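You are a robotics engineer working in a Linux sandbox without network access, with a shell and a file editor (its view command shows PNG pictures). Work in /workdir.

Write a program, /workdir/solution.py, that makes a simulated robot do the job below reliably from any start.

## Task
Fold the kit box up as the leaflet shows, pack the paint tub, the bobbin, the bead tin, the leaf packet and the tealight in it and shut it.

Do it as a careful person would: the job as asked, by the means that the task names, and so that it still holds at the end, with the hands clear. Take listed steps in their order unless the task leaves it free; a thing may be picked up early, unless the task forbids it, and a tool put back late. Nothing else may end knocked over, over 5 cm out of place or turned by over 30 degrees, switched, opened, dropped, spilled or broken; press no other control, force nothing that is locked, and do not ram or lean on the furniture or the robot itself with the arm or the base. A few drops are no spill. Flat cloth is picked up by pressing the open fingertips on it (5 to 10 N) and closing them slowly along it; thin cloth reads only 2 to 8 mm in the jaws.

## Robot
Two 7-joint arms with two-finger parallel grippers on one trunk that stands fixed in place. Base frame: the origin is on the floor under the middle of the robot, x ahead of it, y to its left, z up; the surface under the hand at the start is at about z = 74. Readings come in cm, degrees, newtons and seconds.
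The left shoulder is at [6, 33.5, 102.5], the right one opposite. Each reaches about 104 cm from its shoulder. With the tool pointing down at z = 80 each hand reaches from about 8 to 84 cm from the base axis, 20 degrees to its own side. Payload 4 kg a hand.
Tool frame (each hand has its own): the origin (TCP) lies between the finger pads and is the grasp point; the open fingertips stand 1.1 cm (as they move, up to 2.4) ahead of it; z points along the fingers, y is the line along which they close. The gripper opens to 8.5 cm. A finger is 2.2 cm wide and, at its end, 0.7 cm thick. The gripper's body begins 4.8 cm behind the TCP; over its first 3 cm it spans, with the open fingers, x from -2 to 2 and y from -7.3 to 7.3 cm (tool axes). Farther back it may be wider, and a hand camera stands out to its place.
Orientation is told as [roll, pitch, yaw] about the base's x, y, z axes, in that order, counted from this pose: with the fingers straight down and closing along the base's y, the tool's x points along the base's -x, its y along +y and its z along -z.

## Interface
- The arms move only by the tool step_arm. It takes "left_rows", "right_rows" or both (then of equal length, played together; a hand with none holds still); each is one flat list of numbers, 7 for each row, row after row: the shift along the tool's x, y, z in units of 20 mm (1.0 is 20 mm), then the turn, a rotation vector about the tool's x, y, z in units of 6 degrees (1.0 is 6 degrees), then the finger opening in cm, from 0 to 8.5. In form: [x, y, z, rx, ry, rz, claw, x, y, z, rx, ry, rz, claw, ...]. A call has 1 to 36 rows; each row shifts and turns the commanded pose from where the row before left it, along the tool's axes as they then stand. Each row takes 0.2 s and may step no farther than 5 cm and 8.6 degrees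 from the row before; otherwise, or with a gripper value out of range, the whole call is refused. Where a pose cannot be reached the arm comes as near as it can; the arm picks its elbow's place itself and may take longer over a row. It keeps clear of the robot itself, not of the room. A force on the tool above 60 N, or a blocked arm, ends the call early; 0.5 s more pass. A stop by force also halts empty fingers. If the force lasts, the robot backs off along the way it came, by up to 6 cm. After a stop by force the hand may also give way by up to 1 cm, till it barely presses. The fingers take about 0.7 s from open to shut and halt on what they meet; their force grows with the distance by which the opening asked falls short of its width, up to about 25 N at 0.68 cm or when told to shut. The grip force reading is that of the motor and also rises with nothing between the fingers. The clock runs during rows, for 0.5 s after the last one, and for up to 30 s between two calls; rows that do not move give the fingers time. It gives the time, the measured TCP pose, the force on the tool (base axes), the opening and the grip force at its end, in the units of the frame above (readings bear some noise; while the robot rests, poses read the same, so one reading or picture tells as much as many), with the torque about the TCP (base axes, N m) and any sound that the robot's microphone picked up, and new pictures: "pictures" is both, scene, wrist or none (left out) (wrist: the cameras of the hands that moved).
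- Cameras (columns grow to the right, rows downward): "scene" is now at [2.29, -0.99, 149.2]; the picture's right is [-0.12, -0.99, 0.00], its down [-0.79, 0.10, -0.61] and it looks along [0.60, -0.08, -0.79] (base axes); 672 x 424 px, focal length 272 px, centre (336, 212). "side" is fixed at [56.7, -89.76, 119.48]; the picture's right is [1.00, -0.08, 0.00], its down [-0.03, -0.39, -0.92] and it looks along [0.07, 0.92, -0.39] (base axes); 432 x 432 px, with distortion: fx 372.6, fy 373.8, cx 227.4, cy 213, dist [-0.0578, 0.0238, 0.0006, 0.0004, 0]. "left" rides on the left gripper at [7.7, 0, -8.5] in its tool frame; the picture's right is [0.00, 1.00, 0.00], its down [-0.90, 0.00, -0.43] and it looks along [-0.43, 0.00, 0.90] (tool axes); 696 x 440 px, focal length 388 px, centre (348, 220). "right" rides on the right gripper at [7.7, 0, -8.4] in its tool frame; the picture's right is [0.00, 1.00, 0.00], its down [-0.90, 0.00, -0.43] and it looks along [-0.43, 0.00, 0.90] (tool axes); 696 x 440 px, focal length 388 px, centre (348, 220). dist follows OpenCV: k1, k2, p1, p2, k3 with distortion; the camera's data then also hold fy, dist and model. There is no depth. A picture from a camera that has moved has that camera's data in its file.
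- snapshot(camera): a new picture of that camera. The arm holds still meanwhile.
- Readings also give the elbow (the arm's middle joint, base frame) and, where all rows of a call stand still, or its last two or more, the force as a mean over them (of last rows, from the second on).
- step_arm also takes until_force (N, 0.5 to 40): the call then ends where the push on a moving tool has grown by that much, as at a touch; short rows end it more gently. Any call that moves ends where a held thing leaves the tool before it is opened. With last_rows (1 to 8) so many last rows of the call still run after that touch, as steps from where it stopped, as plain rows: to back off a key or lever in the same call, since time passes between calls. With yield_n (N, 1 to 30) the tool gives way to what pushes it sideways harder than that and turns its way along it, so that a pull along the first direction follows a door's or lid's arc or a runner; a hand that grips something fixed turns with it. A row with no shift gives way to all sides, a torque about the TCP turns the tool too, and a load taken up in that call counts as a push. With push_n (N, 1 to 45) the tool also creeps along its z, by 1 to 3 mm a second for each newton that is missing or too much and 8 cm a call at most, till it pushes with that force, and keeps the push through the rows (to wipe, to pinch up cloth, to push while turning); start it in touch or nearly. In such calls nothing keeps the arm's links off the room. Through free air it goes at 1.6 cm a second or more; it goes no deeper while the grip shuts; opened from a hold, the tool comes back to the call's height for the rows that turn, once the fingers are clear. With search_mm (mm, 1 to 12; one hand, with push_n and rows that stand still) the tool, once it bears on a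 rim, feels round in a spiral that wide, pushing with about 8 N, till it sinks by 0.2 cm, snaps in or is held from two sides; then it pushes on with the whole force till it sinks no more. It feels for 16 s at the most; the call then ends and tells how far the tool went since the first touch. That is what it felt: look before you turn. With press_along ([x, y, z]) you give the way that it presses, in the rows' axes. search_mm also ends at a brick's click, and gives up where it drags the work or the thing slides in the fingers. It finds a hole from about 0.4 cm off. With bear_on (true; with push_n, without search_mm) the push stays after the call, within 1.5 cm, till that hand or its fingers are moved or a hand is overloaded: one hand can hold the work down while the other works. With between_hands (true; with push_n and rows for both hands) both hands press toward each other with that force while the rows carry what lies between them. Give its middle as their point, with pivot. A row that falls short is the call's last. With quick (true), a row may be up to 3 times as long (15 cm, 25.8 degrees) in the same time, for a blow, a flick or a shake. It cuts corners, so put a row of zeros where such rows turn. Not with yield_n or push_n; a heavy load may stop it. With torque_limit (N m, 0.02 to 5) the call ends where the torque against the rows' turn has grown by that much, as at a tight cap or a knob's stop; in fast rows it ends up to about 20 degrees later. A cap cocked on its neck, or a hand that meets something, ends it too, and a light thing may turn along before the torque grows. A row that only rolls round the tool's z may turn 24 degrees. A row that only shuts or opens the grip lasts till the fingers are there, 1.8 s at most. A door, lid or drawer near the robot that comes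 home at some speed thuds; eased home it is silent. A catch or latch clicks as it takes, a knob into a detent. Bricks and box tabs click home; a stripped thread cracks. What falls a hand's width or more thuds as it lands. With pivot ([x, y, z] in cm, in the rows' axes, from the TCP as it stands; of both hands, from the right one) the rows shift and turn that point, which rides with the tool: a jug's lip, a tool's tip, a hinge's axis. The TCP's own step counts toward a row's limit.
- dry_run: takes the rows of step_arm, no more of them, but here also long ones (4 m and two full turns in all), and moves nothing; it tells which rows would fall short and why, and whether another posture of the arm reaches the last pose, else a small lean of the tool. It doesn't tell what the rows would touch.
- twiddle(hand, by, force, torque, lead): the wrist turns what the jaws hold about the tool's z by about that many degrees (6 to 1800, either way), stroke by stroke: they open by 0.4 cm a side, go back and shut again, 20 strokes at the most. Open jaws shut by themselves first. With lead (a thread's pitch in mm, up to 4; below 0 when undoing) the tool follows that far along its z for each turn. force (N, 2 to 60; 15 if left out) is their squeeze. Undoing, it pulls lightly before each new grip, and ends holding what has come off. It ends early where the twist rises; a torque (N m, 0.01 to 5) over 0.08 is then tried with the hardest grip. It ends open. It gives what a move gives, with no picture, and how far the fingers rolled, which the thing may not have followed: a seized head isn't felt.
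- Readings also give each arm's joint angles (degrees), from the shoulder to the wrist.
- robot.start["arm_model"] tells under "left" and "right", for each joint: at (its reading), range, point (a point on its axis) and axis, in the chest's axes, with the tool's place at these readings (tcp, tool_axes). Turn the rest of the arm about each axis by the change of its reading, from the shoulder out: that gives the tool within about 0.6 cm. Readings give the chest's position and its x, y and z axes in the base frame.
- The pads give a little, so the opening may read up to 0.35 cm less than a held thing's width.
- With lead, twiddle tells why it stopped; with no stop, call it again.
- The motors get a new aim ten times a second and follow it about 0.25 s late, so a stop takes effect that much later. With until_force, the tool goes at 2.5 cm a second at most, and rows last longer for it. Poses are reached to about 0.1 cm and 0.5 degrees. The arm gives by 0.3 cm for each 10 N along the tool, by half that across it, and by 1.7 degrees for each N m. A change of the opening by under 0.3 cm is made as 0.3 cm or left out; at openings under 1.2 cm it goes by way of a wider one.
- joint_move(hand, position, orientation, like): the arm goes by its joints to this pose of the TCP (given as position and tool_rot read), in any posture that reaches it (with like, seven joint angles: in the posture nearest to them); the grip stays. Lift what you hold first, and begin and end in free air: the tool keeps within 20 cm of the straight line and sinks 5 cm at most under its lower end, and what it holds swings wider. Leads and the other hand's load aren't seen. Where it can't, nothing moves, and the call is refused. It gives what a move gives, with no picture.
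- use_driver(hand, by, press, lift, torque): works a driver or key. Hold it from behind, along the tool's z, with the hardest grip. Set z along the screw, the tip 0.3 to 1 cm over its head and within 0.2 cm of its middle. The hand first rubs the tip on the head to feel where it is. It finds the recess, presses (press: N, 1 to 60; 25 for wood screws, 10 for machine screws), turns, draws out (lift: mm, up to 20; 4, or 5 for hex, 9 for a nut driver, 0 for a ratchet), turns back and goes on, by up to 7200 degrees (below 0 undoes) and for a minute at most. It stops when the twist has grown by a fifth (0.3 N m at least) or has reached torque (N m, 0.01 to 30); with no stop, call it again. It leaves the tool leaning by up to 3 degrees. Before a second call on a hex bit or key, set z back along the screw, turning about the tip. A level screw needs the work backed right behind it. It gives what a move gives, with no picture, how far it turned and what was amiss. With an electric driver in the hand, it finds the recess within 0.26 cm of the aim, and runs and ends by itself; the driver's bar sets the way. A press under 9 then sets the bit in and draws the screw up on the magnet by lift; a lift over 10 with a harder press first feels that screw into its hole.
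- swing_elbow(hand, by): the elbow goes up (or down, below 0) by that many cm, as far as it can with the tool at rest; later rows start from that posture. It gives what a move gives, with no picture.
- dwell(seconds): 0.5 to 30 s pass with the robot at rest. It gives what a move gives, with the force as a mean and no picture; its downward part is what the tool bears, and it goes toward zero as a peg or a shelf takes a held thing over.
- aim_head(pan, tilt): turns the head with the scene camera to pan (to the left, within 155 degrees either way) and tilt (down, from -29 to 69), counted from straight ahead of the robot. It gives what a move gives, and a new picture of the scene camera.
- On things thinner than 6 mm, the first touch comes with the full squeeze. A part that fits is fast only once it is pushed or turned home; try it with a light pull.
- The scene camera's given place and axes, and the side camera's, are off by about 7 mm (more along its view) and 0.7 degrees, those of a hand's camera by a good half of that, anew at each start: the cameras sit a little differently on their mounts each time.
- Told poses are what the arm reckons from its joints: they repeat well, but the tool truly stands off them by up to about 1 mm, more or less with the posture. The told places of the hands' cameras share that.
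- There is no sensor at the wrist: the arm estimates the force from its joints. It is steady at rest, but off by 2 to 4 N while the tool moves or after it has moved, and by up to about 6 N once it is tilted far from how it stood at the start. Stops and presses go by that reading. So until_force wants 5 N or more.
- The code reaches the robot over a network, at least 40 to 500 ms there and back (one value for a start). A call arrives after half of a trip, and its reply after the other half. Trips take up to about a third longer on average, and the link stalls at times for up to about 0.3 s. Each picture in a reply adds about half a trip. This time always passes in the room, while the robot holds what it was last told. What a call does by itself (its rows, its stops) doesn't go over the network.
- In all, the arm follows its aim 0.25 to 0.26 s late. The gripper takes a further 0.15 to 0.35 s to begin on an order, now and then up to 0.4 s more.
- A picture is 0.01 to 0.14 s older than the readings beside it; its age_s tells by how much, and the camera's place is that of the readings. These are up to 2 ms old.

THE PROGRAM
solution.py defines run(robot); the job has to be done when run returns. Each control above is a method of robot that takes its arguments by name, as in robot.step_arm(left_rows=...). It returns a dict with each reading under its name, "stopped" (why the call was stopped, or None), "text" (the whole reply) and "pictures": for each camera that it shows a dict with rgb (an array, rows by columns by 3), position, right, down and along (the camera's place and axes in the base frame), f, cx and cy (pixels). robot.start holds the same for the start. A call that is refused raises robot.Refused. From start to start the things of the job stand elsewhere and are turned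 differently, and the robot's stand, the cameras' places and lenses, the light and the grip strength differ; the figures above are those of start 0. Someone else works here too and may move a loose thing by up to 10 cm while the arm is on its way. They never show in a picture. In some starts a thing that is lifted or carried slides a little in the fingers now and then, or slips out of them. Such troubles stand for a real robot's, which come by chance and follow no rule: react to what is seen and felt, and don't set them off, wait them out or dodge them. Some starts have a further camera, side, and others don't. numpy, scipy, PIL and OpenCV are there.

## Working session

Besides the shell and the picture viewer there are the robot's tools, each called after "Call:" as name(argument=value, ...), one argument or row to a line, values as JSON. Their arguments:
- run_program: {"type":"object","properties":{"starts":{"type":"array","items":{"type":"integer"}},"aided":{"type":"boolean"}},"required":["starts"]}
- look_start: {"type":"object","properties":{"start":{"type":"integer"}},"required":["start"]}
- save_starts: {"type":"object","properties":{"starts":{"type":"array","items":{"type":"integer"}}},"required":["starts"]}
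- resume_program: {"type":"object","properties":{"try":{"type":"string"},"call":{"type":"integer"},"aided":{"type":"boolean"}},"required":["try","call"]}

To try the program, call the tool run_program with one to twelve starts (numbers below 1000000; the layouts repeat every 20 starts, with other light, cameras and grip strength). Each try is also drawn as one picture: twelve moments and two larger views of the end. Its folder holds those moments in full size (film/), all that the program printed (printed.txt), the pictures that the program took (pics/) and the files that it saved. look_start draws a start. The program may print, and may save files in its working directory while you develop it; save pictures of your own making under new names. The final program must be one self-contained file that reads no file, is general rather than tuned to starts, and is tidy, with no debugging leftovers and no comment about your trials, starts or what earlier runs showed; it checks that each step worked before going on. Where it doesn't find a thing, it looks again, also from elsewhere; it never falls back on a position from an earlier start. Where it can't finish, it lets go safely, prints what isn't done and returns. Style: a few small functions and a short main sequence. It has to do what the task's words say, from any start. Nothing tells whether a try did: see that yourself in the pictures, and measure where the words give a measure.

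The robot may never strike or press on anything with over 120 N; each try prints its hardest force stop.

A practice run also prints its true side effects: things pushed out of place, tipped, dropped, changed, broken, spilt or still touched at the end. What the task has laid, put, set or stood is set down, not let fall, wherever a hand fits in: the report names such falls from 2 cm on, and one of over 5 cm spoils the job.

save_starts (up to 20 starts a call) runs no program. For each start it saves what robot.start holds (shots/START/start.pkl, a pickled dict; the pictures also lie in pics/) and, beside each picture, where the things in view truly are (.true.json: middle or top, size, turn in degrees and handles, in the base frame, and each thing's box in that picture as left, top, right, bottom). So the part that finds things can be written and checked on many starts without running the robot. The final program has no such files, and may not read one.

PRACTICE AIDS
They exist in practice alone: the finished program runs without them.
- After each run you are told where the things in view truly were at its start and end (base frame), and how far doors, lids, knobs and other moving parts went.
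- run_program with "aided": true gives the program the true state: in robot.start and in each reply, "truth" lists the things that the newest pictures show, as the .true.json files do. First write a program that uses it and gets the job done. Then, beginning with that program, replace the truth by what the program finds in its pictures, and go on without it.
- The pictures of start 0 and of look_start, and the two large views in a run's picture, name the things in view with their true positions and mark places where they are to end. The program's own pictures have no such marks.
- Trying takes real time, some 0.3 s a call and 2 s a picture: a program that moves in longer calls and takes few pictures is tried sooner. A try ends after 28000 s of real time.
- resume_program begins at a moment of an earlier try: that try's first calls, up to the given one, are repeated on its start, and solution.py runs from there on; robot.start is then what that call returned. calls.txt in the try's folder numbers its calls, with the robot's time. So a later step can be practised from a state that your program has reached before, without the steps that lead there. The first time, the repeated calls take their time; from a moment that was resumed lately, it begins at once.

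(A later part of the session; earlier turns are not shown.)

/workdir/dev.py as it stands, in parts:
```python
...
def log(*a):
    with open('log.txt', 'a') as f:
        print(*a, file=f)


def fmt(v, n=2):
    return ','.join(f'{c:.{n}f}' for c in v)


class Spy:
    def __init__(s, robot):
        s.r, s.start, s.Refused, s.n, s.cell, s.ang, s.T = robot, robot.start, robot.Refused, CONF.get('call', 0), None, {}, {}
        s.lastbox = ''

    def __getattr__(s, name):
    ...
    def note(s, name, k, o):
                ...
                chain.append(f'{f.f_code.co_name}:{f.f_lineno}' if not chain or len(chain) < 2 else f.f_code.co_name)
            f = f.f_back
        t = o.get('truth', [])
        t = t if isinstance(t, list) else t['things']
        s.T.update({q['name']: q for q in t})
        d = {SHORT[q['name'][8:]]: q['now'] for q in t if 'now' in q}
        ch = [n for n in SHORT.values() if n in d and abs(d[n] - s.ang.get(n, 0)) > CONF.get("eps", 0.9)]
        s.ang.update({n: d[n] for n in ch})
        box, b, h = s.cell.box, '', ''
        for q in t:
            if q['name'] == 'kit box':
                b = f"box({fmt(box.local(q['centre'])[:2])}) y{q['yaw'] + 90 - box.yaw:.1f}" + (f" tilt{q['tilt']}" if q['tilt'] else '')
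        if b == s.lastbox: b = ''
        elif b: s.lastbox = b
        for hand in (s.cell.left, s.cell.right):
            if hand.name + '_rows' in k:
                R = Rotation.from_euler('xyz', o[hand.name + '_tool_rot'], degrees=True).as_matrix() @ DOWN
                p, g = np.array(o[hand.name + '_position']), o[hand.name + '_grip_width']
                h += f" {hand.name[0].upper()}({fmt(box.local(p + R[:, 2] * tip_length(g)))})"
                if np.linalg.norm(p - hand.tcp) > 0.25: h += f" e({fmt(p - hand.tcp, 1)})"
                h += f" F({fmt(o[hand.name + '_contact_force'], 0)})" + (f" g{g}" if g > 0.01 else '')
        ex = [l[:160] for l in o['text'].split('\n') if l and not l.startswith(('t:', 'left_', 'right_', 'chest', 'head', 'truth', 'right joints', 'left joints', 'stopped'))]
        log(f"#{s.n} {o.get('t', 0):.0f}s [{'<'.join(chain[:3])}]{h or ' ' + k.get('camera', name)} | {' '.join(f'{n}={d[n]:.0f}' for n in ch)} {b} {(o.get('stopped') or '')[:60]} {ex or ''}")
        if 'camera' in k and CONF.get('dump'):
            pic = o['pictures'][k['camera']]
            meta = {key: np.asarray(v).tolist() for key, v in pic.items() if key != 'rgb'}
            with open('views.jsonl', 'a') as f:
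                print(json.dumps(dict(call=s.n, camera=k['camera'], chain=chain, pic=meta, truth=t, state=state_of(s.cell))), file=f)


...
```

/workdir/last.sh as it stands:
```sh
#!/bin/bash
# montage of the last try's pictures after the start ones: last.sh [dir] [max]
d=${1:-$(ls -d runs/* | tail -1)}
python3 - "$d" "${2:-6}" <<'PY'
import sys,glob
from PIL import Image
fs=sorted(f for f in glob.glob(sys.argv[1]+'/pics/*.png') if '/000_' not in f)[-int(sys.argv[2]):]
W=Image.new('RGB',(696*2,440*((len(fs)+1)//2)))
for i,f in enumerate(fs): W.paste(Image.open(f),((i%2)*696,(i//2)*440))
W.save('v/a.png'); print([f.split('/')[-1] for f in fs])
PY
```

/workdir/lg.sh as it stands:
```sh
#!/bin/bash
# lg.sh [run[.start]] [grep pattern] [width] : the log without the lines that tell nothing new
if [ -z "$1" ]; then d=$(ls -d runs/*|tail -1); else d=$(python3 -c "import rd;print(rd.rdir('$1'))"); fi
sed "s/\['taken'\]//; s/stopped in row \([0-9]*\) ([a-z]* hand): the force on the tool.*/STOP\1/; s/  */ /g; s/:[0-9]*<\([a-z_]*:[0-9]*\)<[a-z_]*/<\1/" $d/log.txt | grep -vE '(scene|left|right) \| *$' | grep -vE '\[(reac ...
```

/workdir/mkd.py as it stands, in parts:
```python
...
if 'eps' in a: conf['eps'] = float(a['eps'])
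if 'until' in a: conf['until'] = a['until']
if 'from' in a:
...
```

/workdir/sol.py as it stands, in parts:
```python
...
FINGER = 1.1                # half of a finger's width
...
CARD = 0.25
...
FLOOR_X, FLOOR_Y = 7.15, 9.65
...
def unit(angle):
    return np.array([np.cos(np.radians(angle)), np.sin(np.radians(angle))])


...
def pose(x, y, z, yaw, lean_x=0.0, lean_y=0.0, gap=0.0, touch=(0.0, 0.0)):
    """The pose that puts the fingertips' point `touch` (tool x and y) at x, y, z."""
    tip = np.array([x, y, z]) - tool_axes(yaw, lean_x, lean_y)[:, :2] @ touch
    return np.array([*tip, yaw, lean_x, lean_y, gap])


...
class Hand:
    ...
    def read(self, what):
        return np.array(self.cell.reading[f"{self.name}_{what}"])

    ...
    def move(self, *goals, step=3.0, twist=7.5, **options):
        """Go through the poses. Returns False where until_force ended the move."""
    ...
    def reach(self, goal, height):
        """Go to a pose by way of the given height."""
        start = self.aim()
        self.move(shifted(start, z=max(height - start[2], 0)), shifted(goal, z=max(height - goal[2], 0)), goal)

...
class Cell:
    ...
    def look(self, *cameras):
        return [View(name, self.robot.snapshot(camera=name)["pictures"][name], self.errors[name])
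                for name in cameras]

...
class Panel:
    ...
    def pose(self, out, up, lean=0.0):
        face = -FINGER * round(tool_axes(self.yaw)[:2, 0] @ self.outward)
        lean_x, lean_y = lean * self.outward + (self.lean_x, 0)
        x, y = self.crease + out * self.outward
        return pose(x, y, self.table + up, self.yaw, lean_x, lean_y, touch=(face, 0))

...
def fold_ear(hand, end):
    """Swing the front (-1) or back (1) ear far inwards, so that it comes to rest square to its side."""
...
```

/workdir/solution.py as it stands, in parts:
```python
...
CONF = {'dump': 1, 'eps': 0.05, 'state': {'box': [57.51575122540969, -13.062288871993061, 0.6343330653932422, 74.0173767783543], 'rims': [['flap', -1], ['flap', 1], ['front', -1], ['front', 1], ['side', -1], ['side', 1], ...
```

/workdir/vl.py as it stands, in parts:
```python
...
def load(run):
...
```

```bash
cd /workdir; python3 - <<'EOF'
import pickle,numpy as np
s=pickle.load(open('shots/1/start.pkl','rb'))
for side in ('left','right'):
    m=s['arm_model'][side]
    for k,v in m.items():
        if isinstance(v,list) and isinstance(v[0],dict):
            for j in v: print(side,j)
        else: print(side,k,v)
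for i in range(20):
    s=pickle.load(open(f'shots/{i}/start.pkl','rb'))
    print(i,s['left_position'],s['left_joint angles'],s['left_elbow'],'|',s['right_position'],s['right_joint angles'],s['chest position'])
EOF
./lg.sh 61.3 "fold_ear|====" | tail -22; ./lg.sh 61.3 | tail -22
```

```text
left at [37.15, 36.01, 60.86, 86.32, -31.9, 76.42, -153.42]
left range [[-175.0, 175.0], [-126.0, 126.0], [-175.0, 175.0], [2.0, 145.0], [-175.0, 175.0], [-117.0, 117.0], [-175.0, 175.0]]
left point [[6.0, 33.0, -12.84], [6.32, 33.43, 0.0], [16.57, 26.47, 17.02], [26.6, 18.48, 33.71], [44.9, 27.01, 28.51], [54.12, 31.6, 26.03], [54.15, 31.59, 9.28]]
left axis [[0.0, 0.0, -1.0], [0.6039, 0.797, 0.0], [0.4686, -0.3551, 0.8089], [-0.2689, 0.8148, 0.5135], [0.8698, 0.4344, -0.2338], [-0.4469, 0.8946, -0.0003], [0.0011, 0.0002, -1.0]]
left slides [False, False, False, False, False, False, False]
left tcp [54.17, 31.59, -4.92]
left tool_axes [[-1.0, 0.0007, -0.0011], [0.0007, 1.0, 0.0002], [0.0011, 0.0002, -1.0]]
right at [0.01, 21.67, -40.93, 82.18, 14.21, 81.39, 139.01]
right range [[-175.0, 175.0], [-126.0, 126.0], [-175.0, 175.0], [2.0, 145.0], [-175.0, 175.0], [-117.0, 117.0], [-175.0, 175.0]]
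right point [[6.0, -33.0, -12.84], [6.0, -33.54, 0.0], [13.77, -34.17, 19.55], [21.15, -33.69, 39.26], [36.3, -19.68, 36.29], [44.19, -12.79, 34.7], [44.19, -12.79, 17.95]]
right axis [[0.0, 0.0, 1.0], [-0.0001, 1.0, 0.0], [-0.3693, 0.0, -0.9293], [-0.609, 0.7554, 0.2419], [-0.7457, -0.6492, 0.1499], [-0.6567, 0.7542, -0.0007], [-0.0004, 0.0007, 1.0]]
right slides [False, False, False, False, False, False, False]
right tcp [44.19, -12.8, 3.75]
right tool_axes [[-1.0, -0.001, -0.0004], [-0.001, 1.0, -0.0007], [0.0004, -0.0007, -1.0]]
0 [52.92, 12.11, 99.14] [4.7, 34.4, -34.2, 75.0, 19.1, 76.2, 141.3] [29.5, 31.71, 137.39] | [49.79, -21.92, 97.57] [-16.9, 30.9, -48.7, 89.7, 24.2, 70.4, 144.0] [-0.01, -0.0, 102.48]
1 [54.18, 31.57, 97.54] [37.2, 36.0, 60.9, 86.3, -31.9, 76.4, -153.4] [26.61, 18.51, 136.19] | [44.19, -12.8, 106.22] [0.0, 21.7, -40.9, 82.2, 14.2, 81.4, 139.0] [-0.01, -0.0, 102.48]
2 [48.95, 23.84, 106.42] [-19.5, 24.5, -48.5, 80.5, 18.2, 83.0, 151.3] [21.82, 39.39, 141.0] | [50.57, -19.88, 98.35] [-13.8, 32.2, -48.8, 86.3, 24.9, 72.8, 141.9] [-0.01, -0.02, 102.49]
3 [44.69, 30.99, 107.21] [-47.9, 39.6, -94.8, 88.1, 39.6, 94.5, 135.3] [22.82, 53.4, 135.32] | [44.27, -12.49, 103.81] [2.1, 22.2, -37.8, 85.4, 13.7, 77.2, 139.0] [-0.01, 0.02, 102.47]
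4 [43.09, 16.23, 105.38] [-5.0, 17.9, -39.7, 88.1, 11.6, 78.1, 144.1] [18.41, 34.81, 142.6] | [43.48, -15.01, 107.57] [-2.6, 18.5, -39.4, 83.2, 11.7, 82.4, 143.1] [0.0, 0.0, 102.48]
5 [54.85, 29.69, 98.11] [-28.2, 39.2, -58.2, 81.4, 33.4, 77.5, 148.8] [28.62, 46.1, 135.43] | [51.61, -17.1, 103.64] [-6.9, 30.9, -44.8, 75.7, 21.5, 81.8, 143.3] [0.0, -0.0, 102.47]
6 [44.06, 13.1, 104.06] [4.3, 20.6, -33.1, 85.9, 11.4, 77.0, 141.7] [20.5, 32.6, 142.0] | [44.81, -30.82, 106.74] [-48.0, 33.1, -85.5, 88.7, 33.0, 88.5, 142.5] [0.01, -0.0, 102.49]
7 [46.68, 27.75, 103.27] [-36.1, 28.4, -66.9, 89.9, 26.3, 79.4, 146.7] [21.19, 45.3, 139.8] | [52.97, -11.93, 102.47] [3.2, 34.3, -38.7, 70.4, 20.7, 82.1, 140.5] [0.01, -0.01, 102.48]
8 [51.96, 15.86, 101.7] [0.2, 30.1, -33.9, 76.9, 16.6, 77.9, 146.0] [26.81, 33.58, 139.09] | [49.55, -22.41, 101.55] [-24.3, 33.8, -63.9, 85.4, 30.6, 79.7, 138.8] [0.0, -0.02, 102.48]
9 [49.33, 22.91, 99.3] [-10.8, 25.4, -35.3, 89.0, 15.2, 70.6, 152.8] [23.31, 36.99, 140.61] | [47.94, -25.59, 100.69] [-25.9, 27.0, -53.9, 90.8, 22.6, 73.8, 148.5] [0.01, -0.0, 102.47]
10 [51.74, 16.67, 101.52] [-4.7, 31.2, -41.2, 78.0, 20.4, 78.2, 143.5] [27.32, 35.49, 138.7] | [46.03, -28.93, 105.08] [-43.0, 35.8, -84.2, 88.8, 35.6, 87.6, 138.3] [0.01, 0.0, 102.48]
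11 [49.2, 22.98, 100.27] [-21.0, 29.7, -53.4, 88.0, 24.3, 74.6, 144.7] [24.83, 41.09, 139.31] | [49.36, -22.64, 98.66] [-18.9, 29.9, -50.2, 89.6, 23.8, 71.7, 145.0] [-0.01, 0.01, 102.48]
12 [47.83, 32.61, 106.48] [-40.2, 26.1, -63.0, 84.1, 23.3, 83.8, 157.1] [19.19, 45.3, 140.5] | [52.89, -12.28, 98.89] [4.1, 34.6, -34.9, 75.5, 19.5, 75.9, 141.1] [0.01, 0.02, 102.48]
13 [51.31, 18.04, 98.41] [-6.7, 31.5, -40.8, 83.7, 21.0, 72.6, 143.8] [27.4, 36.21, 138.59] | [48.2, -25.07, 105.55] [-32.5, 34.2, -75.0, 83.2, 32.9, 87.3, 138.6] [-0.01, -0.0, 102.49]
14 [56.38, 35.06, 99.77] [22.3, 32.4, 42.6, 78.4, -21.9, 77.5, -159.5] [27.39, 24.99, 137.8] | [52.04, -15.73, 103.38] [-3.1, 31.3, -41.1, 74.3, 20.2, 81.7, 143.3] [0.03, -0.02, 102.47]
15 [51.65, 16.84, 98.23] [1.8, 29.8, -28.3, 82.6, 14.5, 71.3, 148.4] [26.61, 32.99, 139.21] | [51.87, -31.07, 98.51] [-31.9, 34.4, -57.0, 87.1, 29.4, 74.5, 151.6] [0.0, -0.01, 102.48]
16 [51.04, 18.51, 97.79] [-10.4, 33.0, -46.2, 85.1, 24.3, 72.4, 141.4] [28.01, 37.81, 138.0] | [51.37, -17.79, 100.4] [-9.4, 32.3, -46.9, 81.0, 23.7, 76.7, 141.6] [0.02, 0.01, 102.47]
17 [53.86, 32.08, 97.83] [-31.6, 37.9, -57.6, 83.7, 32.3, 76.1, 151.8] [27.2, 47.0, 135.99] | [52.69, -13.39, 100.51] [0.2, 34.1, -39.9, 74.9, 21.4, 78.3, 140.7] [-0.0, 0.01, 102.5]
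18 [52.01, 15.7, 103.87] [0.2, 29.8, -35.0, 73.6, 16.7, 81.7, 146.0] [26.6, 33.61, 139.19] | [49.74, -21.98, 102.55] [-20.6, 30.7, -56.8, 83.6, 25.7, 79.5, 142.9] [0.02, -0.02, 102.48]
19 [52.82, 12.66, 98.22] [7.3, 33.1, -27.7, 77.1, 15.3, 73.5, 144.5] [28.61, 30.69, 137.89] | [41.56, -19.63, 107.6] [-30.0, 23.5, -73.4, 88.9, 22.6, 84.4, 135.8] [0.02, -0.0, 102.48]
==== survey (after call 0) 
==== fold_sides (after call 26) 
==== fold_ears (after call 101) RS=83 RFE=-14 RBE=-14 LS=83 LFE=-11 LBE=-11
#110 174s [reach<fold_ear:480] L(-8.11,14.25,2.18) F(-0,-2,-2) | box(0.01,0.01) y-0.7 
#111 181s [fold_ear:481<fold_ears:489] L(-3.28,7.35,2.39) F(0,-1,-1) | LS=75 LFE=159 
#112 183s [fold_ear:482<fold_ears:489] L(-9.47,6.52,2.35) F(0,-1,-1) | LFE=87 
#114 192s [fold_ear:481<fold_ears:490] L(3.22,7.40,2.24) F(2,-2,-0) | LS=74 LBE=161 
#115 195s [fold_ear:482<fold_ears:490] L(9.49,6.61,2.25) F(2,-1,0) | LBE=88 
#117 200s [fold_ears:492] L(-0.04,12.20,3.97) F(1,-2,-1) | LS=83 
#131 215s [reach<fold_ear:480] R(-8.27,-14.27,2.26) F(-2,-2,-1) | box(0.08,0.05) y-0.7 
#132 222s [fold_ear:481<fold_ears:489] R(-3.15,-7.40,2.40) F(1,-1,-1) | RS=81 RFE=107 box(2.48,0.16) y12.3 
#133 224s [fold_ear:482<fold_ears:489] R(-9.41,-6.48,2.30) F(-1,-0,-2) | RFE=57 
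#135 233s [fold_ear:481<fold_ears:490] R(3.60,-7.83,2.39) e(0.3,-0.4,0.1) F(3,-7,-2) | RS=92 box(-0.53,2.85) y2.3 
#136 235s [fold_ear:482<fold_ears:490] R(9.43,-6.43,2.27) F(-1,-2,0) | RS=84 box(0.87,3.45) y11.3 
#137 237s [reach:192<fold_ears:491] R(0.01,-13.56,4.05) F(-0,-2,2) | box(0.87,3.35) y11.3 
#138 240s [fold_ears:492] R(0.03,-12.17,4.00) F(1,-0,0) | 
==== fold_front (after call 143) RS=84 RFE=57 RBE=-14 LS=83 LFE=87 LBE=88
==== fold_back (after call 190) RS=89 RFE=90 RBE=-14 LS=88 LFE=90 LBE=88 FW=90 WT=86 IW=93
==== trouble (after call 216) RS=89 RFE=90 RBE=-14 LS=88 LFE=90 LBE=87 FW=89 WT=86 IW=93 BW=5 LID=14
runs/061_start3 216 387.1 s step_arm 10:54:37
#185 334s [grip<lock_front:576] L(-6.37,4.64,8.39) F(-0,-0,-2) | 
#186 335s [lock_front:577<fold_front:594] L(-6.20,4.52,6.17) F(-1,-1,-1) | RS=89 
#187 337s [press<lock_front:578] L(-6.20,4.55,5.16) e(0.2,-0.1,-0.6) F(-1,3,18) | WT=86 IW=93 ['heard: click, click']
#189 339s [release<held_down:390] R(3.51,1.84,4.42) e(-0.3,-0.1,-2.1) F(-1,0,1) | box(-0.39,-0.01) y-0.4 
==== fold_back (after call 190) RS=89 RFE=90 RBE=-14 LS=88 LFE=90 LBE=88 FW=90 WT=86 IW=93
#194 344s [reach<pinch_front:601] L(-6.77,4.51,9.99) F(1,-2,-2) g6.05 | box(0.12,-0.01) y-0.3 
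#195 346s [pinch_front:602<fold_back:626] L(-6.75,4.53,1.99) F(0,-2,-1) g6.05 | 
#196 347s [pinch_front:603<fold_back:626] L(-6.74,4.56,2.00) F(0,-2,-1) g0.95 | box(0.12,-0.01) y0.7 
#197 348s [grip<pinch_front:604] L(-6.73,4.57,2.00) F(1,-2,-1) g0.95 | 
#198 351s [slide_box:613<fold_back:627] L(-6.78,4.42,2.00) F(1,-1,-1) g0.95 | box(0.00,-0.19) y0.0 
#199 353s [grip<slide_box:614] L(-6.78,4.42,2.19) F(1,-1,-1) g4.05 | 
#200 355s [slide_box:615<fold_back:627] L(-6.89,4.41,10.15) F(-1,-3,-2) g4.05 | 
#206 371s [reach<held_down:382] L(18.56,1.54,1.37) F(1,-3,1) | box(-0.04,0.07) y-0.6 
#207 373s [press<held_down:383] L(18.58,1.49,0.68) e(0.4,-0.2,-0.4) F(-5,2,33) | 
#211 376s [reach:192<fold_back:631] R(-9.70,-1.06,2.19) F(-0,-0,-0) | box(-0.01,0.16) y-0.7 
#212 380s [fold_back:632] R(-7.12,-1.08,6.75) e(-0.8,-0.1,-0.1) F(-14,-5,3) | FW=90 BW=5 LID=10 box(0.39,0.16) y-0.7 tilt15 
#213 383s [fold_back:633] R(0.39,-1.09,15.77) e(-8.2,-0.1,1.8) F(-2,-3,4) | LID=40 box(4.39,0.21) y0.3 tilt46 STOP13
TROUBLE the right hand could not move on: STOP13
#215 386s [let_go:847] L(19.52,1.59,17.73) e(-0.1,-0.1,-0.3) F(1,-0,0) | FW=89 LID=14 box(3.79,0.11) y0.3 ['stops so far: 1, the hardest at 64 N']
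#216 387s [let_go:847] R(0.46,-1.07,18.05) F(-1,-0,-1) | LBE=87 ['stops so far: 1, the hardest at 64 N']
==== trouble (after call 216) RS=89 RFE=90 RBE=-14 LS=88 LFE=90 LBE=87 FW=89 WT=86 IW=93 BW=5 LID=14
runs/061_start3 216 387.1 s step_arm 10:54:37
```

```bash
cd /workdir; grep -E "^#(10[5-9]|12[0-9]|13[0-3]) " runs/061_start3/log.txt | cut -c1-170; grep -E "^#(9[4-9]|10[0-9]) " runs/061_start12/log.txt | cut -c1-170; ls runs/061_start3/film | head -20
```

```text
#105 170s [reach:192<held_down:382<fold_ears] R(-0.07,-4.95,1.14) F(2,-0,1) |  box(0.05,0.06) y-0.7  
#106 172s [press:199<held_down:383<fold_ears] R(-0.02,-4.96,0.59) e(0.3,0.1,-0.5) F(-2,-3,26) |    
#107 0s [track:331<held_down:384<fold_ears] scene |    ['taken']
#108 0s [track:331<held_down:384<fold_ears] left |    ['taken']
#109 0s [track:331<held_down:384<fold_ears] right |    ['taken']
#120 203s [reach:192<park:207<fold_ears] L(0.01,18.93,11.98) F(2,-3,-1) |    
#121 204s [release:203<held_down:390<fold_ears] R(-0.27,-5.15,5.04) e(-0.2,-0.1,-1.5) F(-1,-1,-1) |    
#122 207s [reach:192<park:207<held_down] R(-0.05,-19.00,11.96) F(-1,-1,0) |    
#123 0s [track:331<held_down:380<fold_ears] scene |    ['taken']
#124 0s [track:331<held_down:380<fold_ears] left |    ['taken']
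#125 0s [track:331<held_down:380<fold_ears] right |    ['taken']
#126 210s [reach:192<held_down:382<fold_ears] L(0.08,5.00,1.35) F(1,-0,1) |  box(0.01,0.07) y-0.7  
#127 212s [press:199<held_down:383<fold_ears] L(-0.02,4.93,0.61) e(0.2,-0.2,-0.4) F(-4,2,27) |  box(0.11,-0.03) y-0.7  
#128 0s [track:331<held_down:384<fold_ears] scene |    ['taken']
#129 0s [track:331<held_down:384<fold_ears] left |    ['taken']
#130 0s [track:331<held_down:384<fold_ears] right |    ['taken']
#131 215s [reach:192<fold_ear:480<fold_ears] R(-8.27,-14.27,2.26) F(-2,-2,-1) |  box(0.08,0.05) y-0.7  
#132 222s [fold_ear:481<fold_ears:489] R(-3.15,-7.40,2.40) F(1,-1,-1) | RS=81 RFE=107 box(2.48,0.16) y12.3  
#133 224s [fold_ear:482<fold_ears:489] R(-9.41,-6.48,2.30) F(-1,-0,-2) | RFE=57   
#94 186s [release:203<held_down:390<fold_ears] R(-0.39,-5.20,5.41) e(-0.3,-0.2,-1.2) F(2,0,-0) |  box(-0.04,-0.04) y-0.4  
#95 188s [reach:192<park:207<held_down] R(0.00,-19.02,12.00) F(1,2,0) |    
#96 0s [track:331<held_down:380<fold_ears] scene |    ['taken']
#97 0s [track:331<held_down:380<fold_ears] left |    ['taken']
#98 0s [track:331<held_down:380<fold_ears] right |    ['taken']
#99 192s [reach:192<held_down:382<fold_ears] L(0.17,4.99,1.22) F(-5,0,1) |  box(0.02,0.05) y-0.4  
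#100 195s [press:199<held_down:383<fold_ears] L(0.16,5.00,0.67) e(0.4,-0.2,-0.4) F(-4,-1,28) |  box(0.12,0.05) y-0.4  
#101 0s [track:331<held_down:384<fold_ears] scene |    ['taken']
#102 0s [track:331<held_down:384<fold_ears] left |    ['taken']
#103 0s [track:331<held_down:384<fold_ears] right |    ['taken']
#104 199s [reach:192<fold_ear:480<fold_ears] R(-8.13,-14.20,2.35) F(0,-0,1) |  box(0.09,0.09) y-0.5  
#105 205s [fold_ear:481<fold_ears:489] R(-3.20,-7.42,2.29) F(0,2,1) | RS=82 RFE=109 box(2.39,0.17) y12.5  
#106 208s [fold_ear:482<fold_ears:489] R(-9.43,-6.41,2.34) F(3,0,-1) | RFE=59   
#107 211s [reach:192<fold_ear:480<fold_ears] R(8.06,-14.38,2.24) F(0,0,0) |    
#108 218s [fold_ear:481<fold_ears:490] R(3.49,-7.56,2.39) e(0.2,-0.2,0.1) F(4,0,1) | RS=92 box(-0.39,2.89) y6.5  
#109 220s [fold_ear:482<fold_ears:490] R(9.50,-6.58,2.28) F(1,0,0) | RS=85 box(0.92,3.28) y14.5  
00_0s.png
01_20s.png
02_52s.png
03_72s.png
04_106s.png
05_133s.png
06_183s.png
07_240s.png
08_298s.png
09_334s.png
10_367s.png
11_387s.png
```

```bash
cd /workdir; python3 - <<'EOF'
s=open('dev.py').read()
s=s.replace("""+ (f" g{g}" if g > 0.01 else '')
""","""+ (f" g{g}" if g > 0.01 else '')
                if CONF.get('joints'): h += f" J({fmt(o[hand.name + '_joint angles'], 0)})"
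            elif name == 'step_arm':
                F = o[hand.name + '_contact_force']
                if np.linalg.norm(F) > 8 or s.held.get(hand.name): h2 = f" o({fmt(F, 0)})"
                s.held[hand.name] = np.linalg.norm(F) > 8
        h += h2
""").replace("box, b, h = s.cell.box, '', ''","box, b, h, h2 = s.cell.box, '', '', ''").replace("s.lastbox = ''\n","s.lastbox, s.held = '', {}\n",1)
open('dev.py','w').write(s)
s=open('mkd.py').read()
s=s.replace("if 'until' in a:","if 'joints' in a: conf['joints'] = 1\nif 'until' in a:")
open('mkd.py','w').write(s)
EOF
cat > x/p6.py <<'EOF'
def t(cell):
    hand, end = cell.right, -1
    def pushing(angle):
        cos, sin = unit(angle)
        off = CARD / 2 + 0.8 * abs(sin) + FINGER * abs(cos)
        x, y = 6.85 + 4.2 * cos + off * sin, FLOOR_Y + 0.4 - 4.2 * sin + off * cos
        return pose(x * end, y * hand.side, 2.3, 270 * hand.side, min(-8 * end, 0), 10 * hand.side)
    hand.reach(pushing(-55), 8)
    A = np.linspace(-55, 162, 22)
    for k in range(0, 22, 3):
        hand.move(*map(pushing, A[k:k + 3]), step=1)
        log('NOTE', A[k], cell.reading['left_position'], cell.reading['left_joint angles'])
    cell.look('scene', 'right', 'left')
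TEST = [t]
EOF
./mkd.py from=61.12:103 test=x/p6.py joints=1
```

```text
resume 061_start12 call 103
```

Call:
resume_program(
  try="061_start12",
  call=103,
  aided=true,
)

```text
start 12: the program ran to its end; ended at 213 s after 12 calls; force stops 0; side effects: kit box is still touched; kit box right front ear is still touched; picture: runs/067_start12/film.png
truly, at the start (base frame, cm): kit box middle [42.5, -8.0, 74.1], turned -90.0 degrees; paint tub middle [48.7, 26.1, 76.4], turned -91.0 degrees; kit box inside top [42.7, -8.0, 74.3], turned -90.0 degrees; bobbin middle [48.6, 16.1, 76.1], turned -91.0 degrees; bead tin middle [41.2, 21.3, 76.0], turned -91.0 degrees; leaf packet middle [33.7, 26.4, 75.9], turned -91.0 degrees; tealight middle [33.6, 15.9, 76.4], turned -91.0 degrees; kit box back wall middle [52.2, -8.0, 74.1], turned to -0.0 degrees (shut 90.0, open 0.0); kit box right back ear middle [52.1, -20.1, 74.1], turned to 0.0 degrees (shut 90.0, open 0.0); kit box lid middle [61.3, -8.0, 74.1], turned to 0.0 degrees (shut 90.0, open 0.0); kit box right lid wing middle [61.6, -19.0, 74.1], turned to 0.0 degrees (shut 90.0, open 0.0); kit box right side middle [42.5, -20.1, 74.1], turned to 0.0 degrees (shut 90.0, open 0.0); kit box left back ear middle [52.1, 4.1, 74.1], turned to 0.0 degrees (shut 90.0, open 0.0); kit box lid flap middle [69.9, -8.0, 74.1], turned to 0.0 degrees (shut 90.0, open 0.0); kit box left lid wing middle [61.6, 3.1, 74.1], turned to 0.0 degrees (shut 90.0, open 0.0); kit box left side middle [42.5, 4.1, 74.1], turned to 0.0 degrees (shut 90.0, open 0.0)
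truly, at the end (base frame, cm): kit box middle [42.6, -8.1, 74.1], turned -90.0 degrees; paint tub middle [48.7, 26.1, 76.4], turned -91.0 degrees; kit box inside top [42.8, -8.1, 74.3], turned -90.0 degrees; bobbin middle [48.6, 16.1, 76.1], turned -91.0 degrees; bead tin middle [41.2, 21.3, 76.0], turned -91.0 degrees; leaf packet middle [33.7, 26.4, 75.9], turned -91.0 degrees; tealight middle [33.6, 15.9, 76.4], turned -91.0 degrees; kit box right front ear middle [38.5, -17.5, 76.8], turned to 161.8 degrees (shut 90.0, open 0.0); kit box left side middle [42.6, 1.8, 76.6], turned to 85.1 degrees (shut 90.0, open 0.0); kit box right side middle [42.6, -18.4, 76.5], turned to 75.2 degrees (shut 90.0, open 0.0); kit box left back ear middle [49.4, -1.0, 76.8], turned to 89.5 degrees (shut 90.0, open 0.0); kit box left front ear middle [35.7, -1.1, 76.8], turned to 88.1 degrees (shut 90.0, open 0.0); kit box front wall middle [33.0, -8.1, 74.2], turned to 0.0 degrees (shut 90.0, open 0.0); kit box back wall middle [52.2, -8.1, 74.1], turned to 0.0 degrees (shut 90.0, open 0.0); kit box wall top middle [30.2, -8.1, 74.2], turned to -0.0 degrees (shut 90.0, open 0.0); kit box right back ear middle [52.1, -19.0, 76.4], turned to -12.6 degrees (shut 90.0, open 0.0)
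truly, parts that move: kit box back wall turns from 90 (shut) to 0 (open) degrees: -0 at the start, -0 to -0 on the way, 0 at the end; kit box right back ear turns from 90 (shut) to 0 (open) degrees: 0 at the start, -29.7 to 0 on the way, -12.6 at the end; kit box lid turns from 90 (shut) to 0 (open) degrees: 0 at the start, 0 to 0 on the way, -0 at the end; kit box right lid wing turns from 90 (shut) to 0 (open) degrees: 0 at the start, 0 to 0 on the way, 0 at the end; kit box right side turns from 90 (shut) to 0 (open) degrees: 0 at the start, 0 to 147.3 on the way, 75.2 at the end; kit box left back ear turns from 90 (shut) to 0 (open) degrees: 0 at the start, -32.1 to 161.7 on the way, 89.5 at the end; kit box lid flap turns from 90 (shut) to 0 (open) degrees: 0 at the start, 0 to 0 on the way, 0 at the end; kit box left lid wing turns from 90 (shut) to 0 (open) degrees: 0 at the start, 0 to 0 on the way, 0 at the end
```

```bash
cd /workdir; ./lg.sh; ./last.sh "" 4
```

```text
==== t (after call 103) 
#104 199s [reach:192<t:992] R(-8.08,-14.30,2.29) F(1,-1,0) J(15,29,8,135,-42,20,-57) o(-4,-1,28) | LS=85 RS=84 LFE=88 RFE=-13 LBE=90 box(0.12,0.05) y-0.4 
#105 201s [t:995] R(-9.49,-13.63,2.31) F(2,-2,-1) J(16,28,6,137,-44,18,-57) o(-4,-1,27) | 
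NOTE -55.0 [42.59, -2.24, 76.89] [36.7, 42.8, 6.0, 110.0, -60.0, 26.2, -68.5]
#106 202s [t:995] R(-10.93,-11.66,2.33) F(1,-1,-1) J(19,28,4,139,-46,16,-60) o(-4,-1,27) | RFE=-8 
NOTE -24.0 [42.6, -2.24, 76.9] [36.7, 42.8, 6.0, 110.0, -60.0, 26.2, -68.5]
#107 204s [t:995] R(-11.30,-9.36,2.33) F(0,-3,-0) J(24,28,5,138,-47,16,-64) o(-4,-1,27) | RS=87 RFE=21 
NOTE 7.0 [42.6, -2.24, 76.9] [36.7, 42.8, 6.0, 110.0, -60.0, 26.2, -68.5]
#108 205s [t:995] R(-10.24,-7.23,2.24) F(-1,-2,-1) J(29,29,7,135,-46,18,-68) o(-4,-1,28) | RS=92 RFE=54 
NOTE 38.0 [42.6, -2.24, 76.9] [36.7, 42.8, 5.9, 110.0, -60.0, 26.2, -68.5]
#109 206s [t:995] R(-7.86,-5.80,2.31) F(-2,-0,-0) J(32,30,11,130,-43,22,-72) o(-4,-1,27) | RFE=99 
NOTE 69.0 [42.61, -2.24, 76.9] [36.7, 42.8, 5.9, 110.0, -60.0, 26.2, -68.5]
#110 208s [t:995] R(-5.83,-5.73,2.28) F(-1,0,-0) J(32,32,12,127,-42,24,-73) o(-4,-1,27) | RS=85 RFE=129 
NOTE 100.0 [42.61, -2.24, 76.9] [36.7, 42.8, 5.9, 110.0, -60.0, 26.2, -68.5]
#111 210s [t:995] R(-4.00,-6.74,2.30) F(-1,2,-1) J(30,33,13,125,-40,26,-72) o(-4,-1,28) | RS=77 RFE=150 
NOTE 131.0 [42.61, -2.25, 76.9] [36.7, 42.8, 5.9, 110.0, -60.0, 26.2, -68.5]
#112 211s [t:995] R(-3.26,-7.44,2.26) F(-0,2,0) J(29,33,13,124,-40,27,-71) o(-4,-1,28) | RS=76 RFE=162 RBE=-13 
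NOTE 162.0 [42.61, -2.25, 76.9] [36.7, 42.8, 5.9, 110.0, -60.0, 26.1, -68.5]
==== done (after call 115) LS=85 RS=76 LFE=88 RFE=162 LBE=90 RBE=-13
runs/067_start12 115 212.6 s snapshot 11:00:44
['128_right.png', '139_scene.png', '140_right.png', '141_left.png']
```

```bash
cd /workdir; cat > x/p7.py <<'EOF'
def t(cell):
    fold_ear(cell.right, -1)
    log('NOTE', cell.reading['left_position'], cell.reading['left_joint angles'])
    cell.look('scene', 'right', 'left')
TEST = [t]
EOF
./mkd.py from=61.12:103 test=x/p7.py joints=1
```

```text
resume 061_start12 call 103
```

Call:
resume_program(
  try="061_start12",
  call=103,
  aided=true,
)

```text
start 12: the program ran to its end; ended at 210 s after 6 calls; force stops 0; side effects: kit box is still touched; picture: runs/068_start12/film.png
truly, at the start (base frame, cm): kit box middle [42.5, -8.0, 74.1], turned -90.0 degrees; paint tub middle [48.7, 26.1, 76.4], turned -91.0 degrees; kit box inside top [42.7, -8.0, 74.3], turned -90.0 degrees; bobbin middle [48.6, 16.1, 76.1], turned -91.0 degrees; bead tin middle [41.2, 21.3, 76.0], turned -91.0 degrees; leaf packet middle [33.7, 26.4, 75.9], turned -91.0 degrees; tealight middle [33.6, 15.9, 76.4], turned -91.0 degrees; kit box back wall middle [52.2, -8.0, 74.1], turned to -0.0 degrees (shut 90.0, open 0.0); kit box right back ear middle [52.1, -20.1, 74.1], turned to 0.0 degrees (shut 90.0, open 0.0); kit box lid middle [61.3, -8.0, 74.1], turned to 0.0 degrees (shut 90.0, open 0.0); kit box right lid wing middle [61.6, -19.0, 74.1], turned to 0.0 degrees (shut 90.0, open 0.0); kit box right side middle [42.5, -20.1, 74.1], turned to 0.0 degrees (shut 90.0, open 0.0); kit box left back ear middle [52.1, 4.1, 74.1], turned to 0.0 degrees (shut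 90.0, open 0.0); kit box lid flap middle [69.9, -8.0, 74.1], turned to 0.0 degrees (shut 90.0, open 0.0); kit box left lid wing middle [61.6, 3.1, 74.1], turned to 0.0 degrees (shut 90.0, open 0.0); kit box left side middle [42.5, 4.1, 74.1], turned to 0.0 degrees (shut 90.0, open 0.0)
truly, at the end (base frame, cm): kit box middle [42.6, -8.1, 74.1], turned -90.0 degrees; paint tub middle [48.7, 26.1, 76.4], turned -91.0 degrees; kit box inside top [42.8, -8.1, 74.3], turned -90.0 degrees; bobbin middle [48.6, 16.1, 76.1], turned -91.0 degrees; bead tin middle [41.2, 21.3, 76.0], turned -91.0 degrees; leaf packet middle [33.7, 26.4, 75.9], turned -91.0 degrees; tealight middle [33.6, 15.9, 76.4], turned -91.0 degrees; kit box right front ear middle [35.7, -15.5, 77.2], turned to 89.1 degrees (shut 90.0, open 0.0); kit box left side middle [42.6, 1.8, 76.6], turned to 85.1 degrees (shut 90.0, open 0.0); kit box left back ear middle [49.4, -1.0, 76.8], turned to 89.5 degrees (shut 90.0, open 0.0); kit box left front ear middle [35.7, -1.1, 76.8], turned to 88.1 degrees (shut 90.0, open 0.0); kit box front wall middle [33.0, -8.1, 74.2], turned to 0.0 degrees (shut 90.0, open 0.0); kit box wall top middle [30.2, -8.1, 74.2], turned to 0.0 degrees (shut 90.0, open 0.0); kit box inner wall middle [27.4, -8.1, 74.2], turned to -0.0 degrees (shut 90.0, open 0.0); kit box right side middle [42.6, -18.3, 76.5], turned to 76.3 degrees (shut 90.0, open 0.0); kit box back wall middle [52.2, -8.1, 74.1], turned to 0.0 degrees (shut 90.0, open 0.0)
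truly, parts that move: kit box back wall turns from 90 (shut) to 0 (open) degrees: -0 at the start, -0 to -0 on the way, 0 at the end; kit box right back ear turns from 90 (shut) to 0 (open) degrees: 0 at the start, -12.6 to 0 on the way, -12.6 at the end; kit box lid turns from 90 (shut) to 0 (open) degrees: 0 at the start, 0 to 0 on the way, 0 at the end; kit box right lid wing turns from 90 (shut) to 0 (open) degrees: 0 at the start, 0 to 0 on the way, 0 at the end; kit box right side turns from 90 (shut) to 0 (open) degrees: 0 at the start, 0 to 84.2 on the way, 76.3 at the end; kit box left back ear turns from 90 (shut) to 0 (open) degrees: 0 at the start, 0 to 89.5 on the way, 89.5 at the end; kit box lid flap turns from 90 (shut) to 0 (open) degrees: 0 at the start, 0 to 0 on the way, 0 at the end; kit box left lid wing turns from 90 (shut) to 0 (open) degrees: 0 at the start, 0 to 0 on the way, 0 at the end
```

```bash
cd /workdir; ./lg.sh; ./last.sh "" 3
```

```text
==== t (after call 103) 
#104 199s [reach<fold_ear:480] R(-8.13,-14.34,2.31) F(1,-0,1) J(15,29,8,135,-42,20,-57) o(-4,-1,27) | LS=85 RS=84 LFE=88 RFE=-13 LBE=90 box(0.12,0.05) y-0.4 
#105 206s [fold_ear:481<t:986] R(-3.27,-7.38,2.28) F(-0,2,0) J(29,33,14,124,-40,27,-71) o(-4,-1,27) | RS=76 RFE=161 RBE=-13 
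#106 208s [fold_ear:482<t:986] R(-9.48,-6.55,2.36) F(3,1,-1) J(31,29,8,134,-45,19,-70) o(-4,-1,28) | RFE=89 
NOTE [42.61, -2.24, 76.92] [36.7, 42.8, 5.9, 110.0, -60.0, 26.2, -68.5]
==== done (after call 109) LS=85 RS=76 LFE=88 RFE=89 LBE=90 RBE=-13
runs/068_start12 109 209.8 s snapshot 11:05:45
['134_scene.png', '135_right.png', '136_left.png']
```

```bash
cd /workdir; grep -E "^#(139|14[0-3]) " runs/061_start3/log.txt | cut -c1-170; grep -E "^#(11[0-6]) " runs/061_start12/log.txt | cut -c1-170;  grep -E "^#(10[4-9]|11[0-6]) " runs/061_start0/log.txt | cut -c1-170; ls runs/061_start12/film; sed -n 98,108p runs/061_start12/calls.txt; sed -n 98,108p runs/068_start12/calls.txt
```

```text
#139 242s [reach:192<fold_ears:493] R(-0.00,-11.83,11.94) F(1,-1,1) |    
#140 0s [fold_ears:494] right |    ['taken']
#141 244s [reach:192<park:207<fold_ears] R(-0.03,-19.00,12.05) F(-3,0,0) |    
#142 245s [release:203<held_down:390<fold_ears] L(-0.22,5.17,4.75) e(-0.1,0.1,-1.9) F(2,-2,-0) |  box(0.77,3.35) y11.3  
#143 248s [reach:192<park:207<held_down] L(0.09,19.08,11.91) F(-0,-2,-0) |    
#110 223s [reach:192<fold_ears:491] R(-0.09,-13.50,4.07) F(1,0,0) |    
#111 226s [fold_ears:492] R(-0.02,-12.25,3.99) F(-0,1,0) |  box(0.92,3.18) y14.5  
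#112 228s [reach:192<fold_ears:493] R(0.05,-11.73,12.01) F(1,-1,-1) |    
#113 0s [fold_ears:494] right |    ['taken']
#114 230s [reach:192<park:207<fold_ears] R(0.02,-19.00,11.95) F(2,0,1) |    
#115 231s [release:203<held_down:390<fold_ears] L(-0.04,5.22,5.23) e(-0.2,0.2,-1.4) F(-2,-2,0) |  box(0.82,3.18) y14.5  
#116 234s [reach:192<park:207<held_down] L(-0.07,19.01,12.08) F(-3,-1,1) |    
#104 190s [reach:192<fold_ear:480<fold_ears] R(-8.15,-14.22,2.34) F(2,-0,0) |  box(0.19,-0.04) y-0.1  
#105 197s [fold_ear:481<fold_ears:489] R(-3.26,-7.40,2.28) F(2,1,0) | RS=76 RFE=159   
#106 199s [fold_ear:482<fold_ears:489] R(-9.40,-6.54,2.32) F(3,-0,0) | RFE=88   
#107 202s [reach:192<fold_ear:480<fold_ears] R(8.07,-14.35,2.29) F(1,0,-0) |    
#108 209s [fold_ear:481<fold_ears:490] R(3.28,-7.33,2.33) F(2,1,0) | RBE=159   
#109 211s [fold_ear:482<fold_ears:490] R(9.55,-6.61,2.25) F(1,-0,0) | RBE=88   
#110 213s [reach:192<fold_ears:491] R(-0.08,-13.53,3.99) F(1,0,0) |    
#111 216s [fold_ears:492] R(0.02,-12.20,3.97) F(1,1,-0) | RS=86   
#112 219s [reach:192<fold_ears:493] R(0.01,-11.76,11.98) F(1,-0,0) |    
#113 0s [fold_ears:494] right |    ['taken']
#114 221s [reach:192<park:207<fold_ears] R(-0.05,-19.08,12.00) F(3,0,0) |    
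#115 222s [release:203<held_down:390<fold_ears] L(-0.38,5.37,4.25) e(-0.4,0.3,-2.4) F(1,1,0) |    
#116 224s [reach:192<park:207<held_down] L(0.13,18.97,12.10) F(-0,-0,1) |    
00_0s.png
01_8s.png
02_47s.png
03_61s.png
04_91s.png
05_105s.png
06_143s.png
07_172s.png
08_208s.png
09_253s.png
10_310s.png
11_364s.png
98 189.6 s snapshot
99 192.5 s step_arm
100 194.9 s step_arm
101 195.2 s snapshot
102 195.7 s snapshot
103 196.2 s snapshot
104 198.6 s step_arm
105 205.4 s step_arm
106 207.7 s step_arm
107 210.8 s step_arm
108 217.7 s step_arm
98 189.6 s snapshot
99 192.5 s step_arm
100 194.9 s step_arm
101 195.2 s snapshot
102 195.7 s snapshot
103 196.2 s snapshot
104 199.4 s step_arm
105 206.2 s step_arm
106 208.4 s step_arm
107 208.8 s snapshot
108 209.3 s snapshot
```

View /workdir/runs/061_start3/film/07_240s.png

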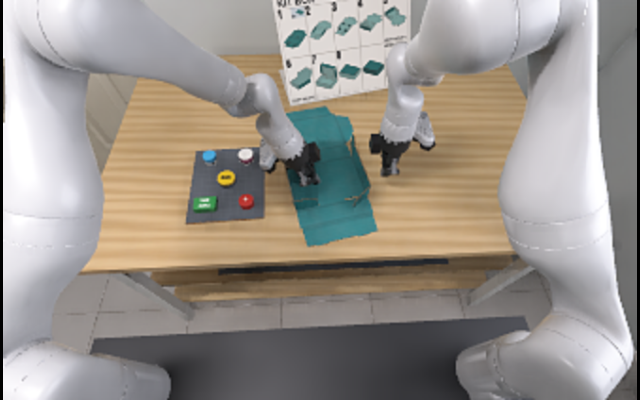

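```bash
cd /workdir; cat > x/p8.py <<'EOF'
def t(cell):
  hand = cell.right
  for end in (-1, 1):
    def pushing(angle):
        cos, sin = unit(angle)
        x, y = 6.85 + 4.2 * cos + CARD / 2 * sin, FLOOR_Y + 0.3 - 4.2 * sin + CARD / 2 * cos
        yaw = 180 + end * (90 - max(angle, -20))
        return pose(x * end, y * hand.side, np.interp(angle, [40, 120], [0.9, 2.3]), yaw * hand.side, min(-8 * end, 0), 10 * hand.side, touch=(-FINGER * end, 0))
    hand.reach(pushing(-50), 8)
    A = np.linspace(-50, 162, 33)
    for k in range(0, 33, 3):
        hand.move(*map(pushing, A[k:k + 3]), step=1)
        log('NOTE', A[k + 2])
    hand.move(*map(pushing, np.linspace(162, 70, 7)), step=2)
TEST = [t]
EOF
./mkd.py from=61.12:103 test=x/p8.py joints=1
```

```text
resume 061_start12 call 103
```

Call:
resume_program(
  try="061_start12",
  call=103,
  aided=true,
)

```text
start 12: the program ran to its end; ended at 252 s after 26 calls; force stops 0; side effects: kit box is still touched; kit box right back ear is still touched; picture: runs/069_start12/film.png
truly, at the start (base frame, cm): kit box middle [42.5, -8.0, 74.1], turned -90.0 degrees; paint tub middle [48.7, 26.1, 76.4], turned -91.0 degrees; kit box inside top [42.7, -8.0, 74.3], turned -90.0 degrees; bobbin middle [48.6, 16.1, 76.1], turned -91.0 degrees; bead tin middle [41.2, 21.3, 76.0], turned -91.0 degrees; leaf packet middle [33.7, 26.4, 75.9], turned -91.0 degrees; tealight middle [33.6, 15.9, 76.4], turned -91.0 degrees; kit box back wall middle [52.2, -8.0, 74.1], turned to -0.0 degrees (shut 90.0, open 0.0); kit box right back ear middle [52.1, -20.1, 74.1], turned to 0.0 degrees (shut 90.0, open 0.0); kit box lid middle [61.3, -8.0, 74.1], turned to 0.0 degrees (shut 90.0, open 0.0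); kit box right lid wing middle [61.6, -19.0, 74.1], turned to 0.0 degrees (shut 90.0, open 0.0); kit box right side middle [42.5, -20.1, 74.1], turned to 0.0 degrees (shut 90.0, open 0.0); kit box left back ear middle [52.1, 4.1, 74.1], turned to 0.0 degrees (shut 90.0, open 0.0); kit box lid flap middle [69.9, -8.0, 74.1], turned to 0.0 degrees (shut 90.0, open 0.0); kit box left lid wing middle [61.6, 3.1, 74.1], turned to 0.0 degrees (shut 90.0, open 0.0); kit box left side middle [42.5, 4.1, 74.1], turned to 0.0 degrees (shut 90.0, open 0.0)
truly, at the end (base frame, cm): kit box middle [42.6, -8.1, 74.1], turned -90.0 degrees; paint tub middle [48.7, 26.1, 76.4], turned -91.0 degrees; kit box inside top [42.8, -8.1, 74.3], turned -90.0 degrees; bobbin middle [48.6, 16.1, 76.1], turned -91.0 degrees; bead tin middle [41.2, 21.3, 76.0], turned -91.0 degrees; leaf packet middle [33.7, 26.4, 75.9], turned -91.0 degrees; tealight middle [33.6, 15.9, 76.4], turned -91.0 degrees; kit box right back ear middle [50.1, -15.8, 77.2], turned to 76.2 degrees (shut 90.0, open 0.0); kit box left side middle [42.6, 1.7, 76.6], turned to 85.1 degrees (shut 90.0, open 0.0); kit box left back ear middle [49.5, -1.0, 76.8], turned to 89.5 degrees (shut 90.0, open 0.0); kit box left front ear middle [35.7, -1.2, 76.8], turned to 88.1 degrees (shut 90.0, open 0.0); kit box back wall middle [52.2, -8.2, 74.1], turned to 0.0 degrees (shut 90.0, open 0.0); kit box right side middle [42.6, -18.4, 76.5], turned to 75.5 degrees (shut 90.0, open 0.0); kit box right lid wing middle [61.6, -19.2, 74.2], turned to 0.0 degrees (shut 90.0, open 0.0); kit box front wall middle [33.0, -8.1, 74.2], turned to 0.0 degrees (shut 90.0, open 0.0); kit box lid middle [61.3, -8.2, 74.2], turned to -0.0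 degrees (shut 90.0, open 0.0)
truly, parts that move: kit box back wall turns from 90 (shut) to 0 (open) degrees: -0 at the start, -0 to -0 on the way, 0 at the end; kit box right back ear turns from 90 (shut) to 0 (open) degrees: 0 at the start, -12.6 to 160 on the way, 76.2 at the end; kit box lid turns from 90 (shut) to 0 (open) degrees: 0 at the start, 0 to 0 on the way, -0 at the end; kit box right lid wing turns from 90 (shut) to 0 (open) degrees: 0 at the start, 0 to 0 on the way, 0 at the end; kit box right side turns from 90 (shut) to 0 (open) degrees: 0 at the start, 0 to 87.6 on the way, 75.5 at the end; kit box left back ear turns from 90 (shut) to 0 (open) degrees: 0 at the start, 0 to 89.5 on the way, 89.5 at the end; kit box lid flap turns from 90 (shut) to 0 (open) degrees: 0 at the start, 0 to 0 on the way, 0 at the end; kit box left lid wing turns from 90 (shut) to 0 (open) degrees: 0 at the start, 0 to 0 on the way, 0 at the end
```

```bash
cd /workdir; ./lg.sh | tr '\n' ' ' | sed 's/#[0-9]* [0-9]*s/\n/g; s/o([^)]*)//g'
```

```text
==== t (after call 103)  
 [reach:192<t:993] R(-9.02,-14.35,0.62) F(1,0,0) J(-7,34,-22,136,13,10,86)  | LS=85 RS=84 LFE=88 RFE=-13 LBE=90 box(0.12,0.05) y-0.4  
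 [t:996] R(-9.88,-13.56,0.70) F(2,0,1) J(-4,34,-21,138,12,9,85)  |  NOTE -36.75 
 [t:996] R(-10.49,-12.31,0.63) F(2,-1,-0) J(-1,33,-20,138,10,8,81)  |  NOTE -16.875 
 [t:996] R(-11.09,-10.92,0.76) F(1,-0,-2) J(4,32,-18,139,0,7,69)  | RFE=-1  NOTE 3.0 
 [t:996] R(-11.22,-9.50,0.67) F(-0,-3,-1) J(10,32,-15,138,-10,7,56)  | RFE=18  NOTE 22.875 
 [t:996] R(-10.81,-7.98,0.83) F(-0,-2,0) J(14,32,-12,136,-20,9,44)  | RFE=39  NOTE 42.75 
 [t:996] R(-9.83,-6.79,1.20) F(-1,-0,0) J(21,31,-4,134,-32,12,34)  | RFE=61  NOTE 62.625 
 [t:996] R(-8.66,-5.91,1.61) F(-0,-1,1) J(26,31,2,132,-38,17,20)  | RS=82 RFE=82  NOTE 82.5 
 [t:996] R(-7.16,-5.61,2.08) F(-0,-0,-0) J(32,31,10,129,-42,22,5)  | RS=79 RFE=103  NOTE 102.375 
 [t:996] R(-5.58,-5.70,2.32) F(0,-1,0) J(36,32,17,127,-46,26,-12)  | RS=75 RFE=122  NOTE 122.25 
 [t:996] R(-4.28,-6.54,2.51) F(-1,2,0) J(39,33,24,125,-49,30,-26)  | RS=71 RFE=141  NOTE 142.125 
 [t:996] R(-3.33,-7.42,2.43) F(0,2,0) J(41,35,30,124,-52,34,-41)  | RFE=158 RBE=-13  NOTE 162.0 
 [t:998] R(-9.39,-6.47,1.40) F(1,0,-0) J(24,31,-1,133,-36,14,30)  | RFE=83  
 [t:996] R(9.85,-13.57,0.73) F(-0,0,-1) J(31,44,35,112,-62,37,-63)  |  NOTE -36.75 
 [t:996] R(10.50,-12.31,0.57) F(-1,-0,-0) J(32,45,35,110,-60,38,-63)  | RS=73 RBE=-9  NOTE -16.875 
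 [t:996] R(11.14,-10.95,0.90) F(-2,-1,3) J(31,44,31,108,-56,36,-49)  | RS=80 RBE=3  NOTE 3.0 
 [t:996] R(11.31,-9.48,1.14) e(0.1,-0.0,0.4) F(0,-3,10) J(30,43,26,107,-52,34,-35)  | RS=83 RBE=21  NOTE 22.875 
 [t:996] R(11.08,-7.91,1.28) e(0.3,0.1,0.4) F(4,-1,9) J(30,42,23,107,-48,31,-19)  | RS=86 RBE=40  NOTE 42.75 
 [t:996] R(10.05,-6.77,1.34) F(3,1,2) J(28,41,18,108,-43,29,-5)  | RS=88 RBE=63  NOTE 62.625 
 [t:996] R(8.61,-6.05,1.58) F(2,1,-1) J(26,39,12,110,-37,25,8)  | RBE=90  NOTE 82.5 
 [t:996] R(7.17,-5.52,2.22) F(2,0,-0) J(25,38,8,112,-30,23,21)  | RS=84 RBE=109  NOTE 102.375 
 [t:996] R(5.58,-5.84,2.51) F(3,-0,0) J(21,36,2,115,-23,20,34)  | RS=79 RBE=127  NOTE 122.25 
 [t:996] R(4.25,-6.32,2.62) F(3,1,-1) J(16,35,-4,118,-15,17,47)  | RS=76 RBE=140  NOTE 142.125 
 [t:996] R(3.12,-7.58,2.47) F(3,1,-0) J(11,35,-10,120,-6,15,60)  | RS=73 RBE=160  NOTE 162.0 
 [t:998] R(9.63,-6.17,1.94) e(0.2,0.3,0.4) F(0,3,7) J(28,40,16,108,-40,28,-2)  | RS=76 RBE=77  ==== done (after call 129) LS=85 RS=76 LFE=88 RFE=83 LBE=90 RBE=77 runs/069_start12 129 252.2 s step_arm 11:09:09 
```

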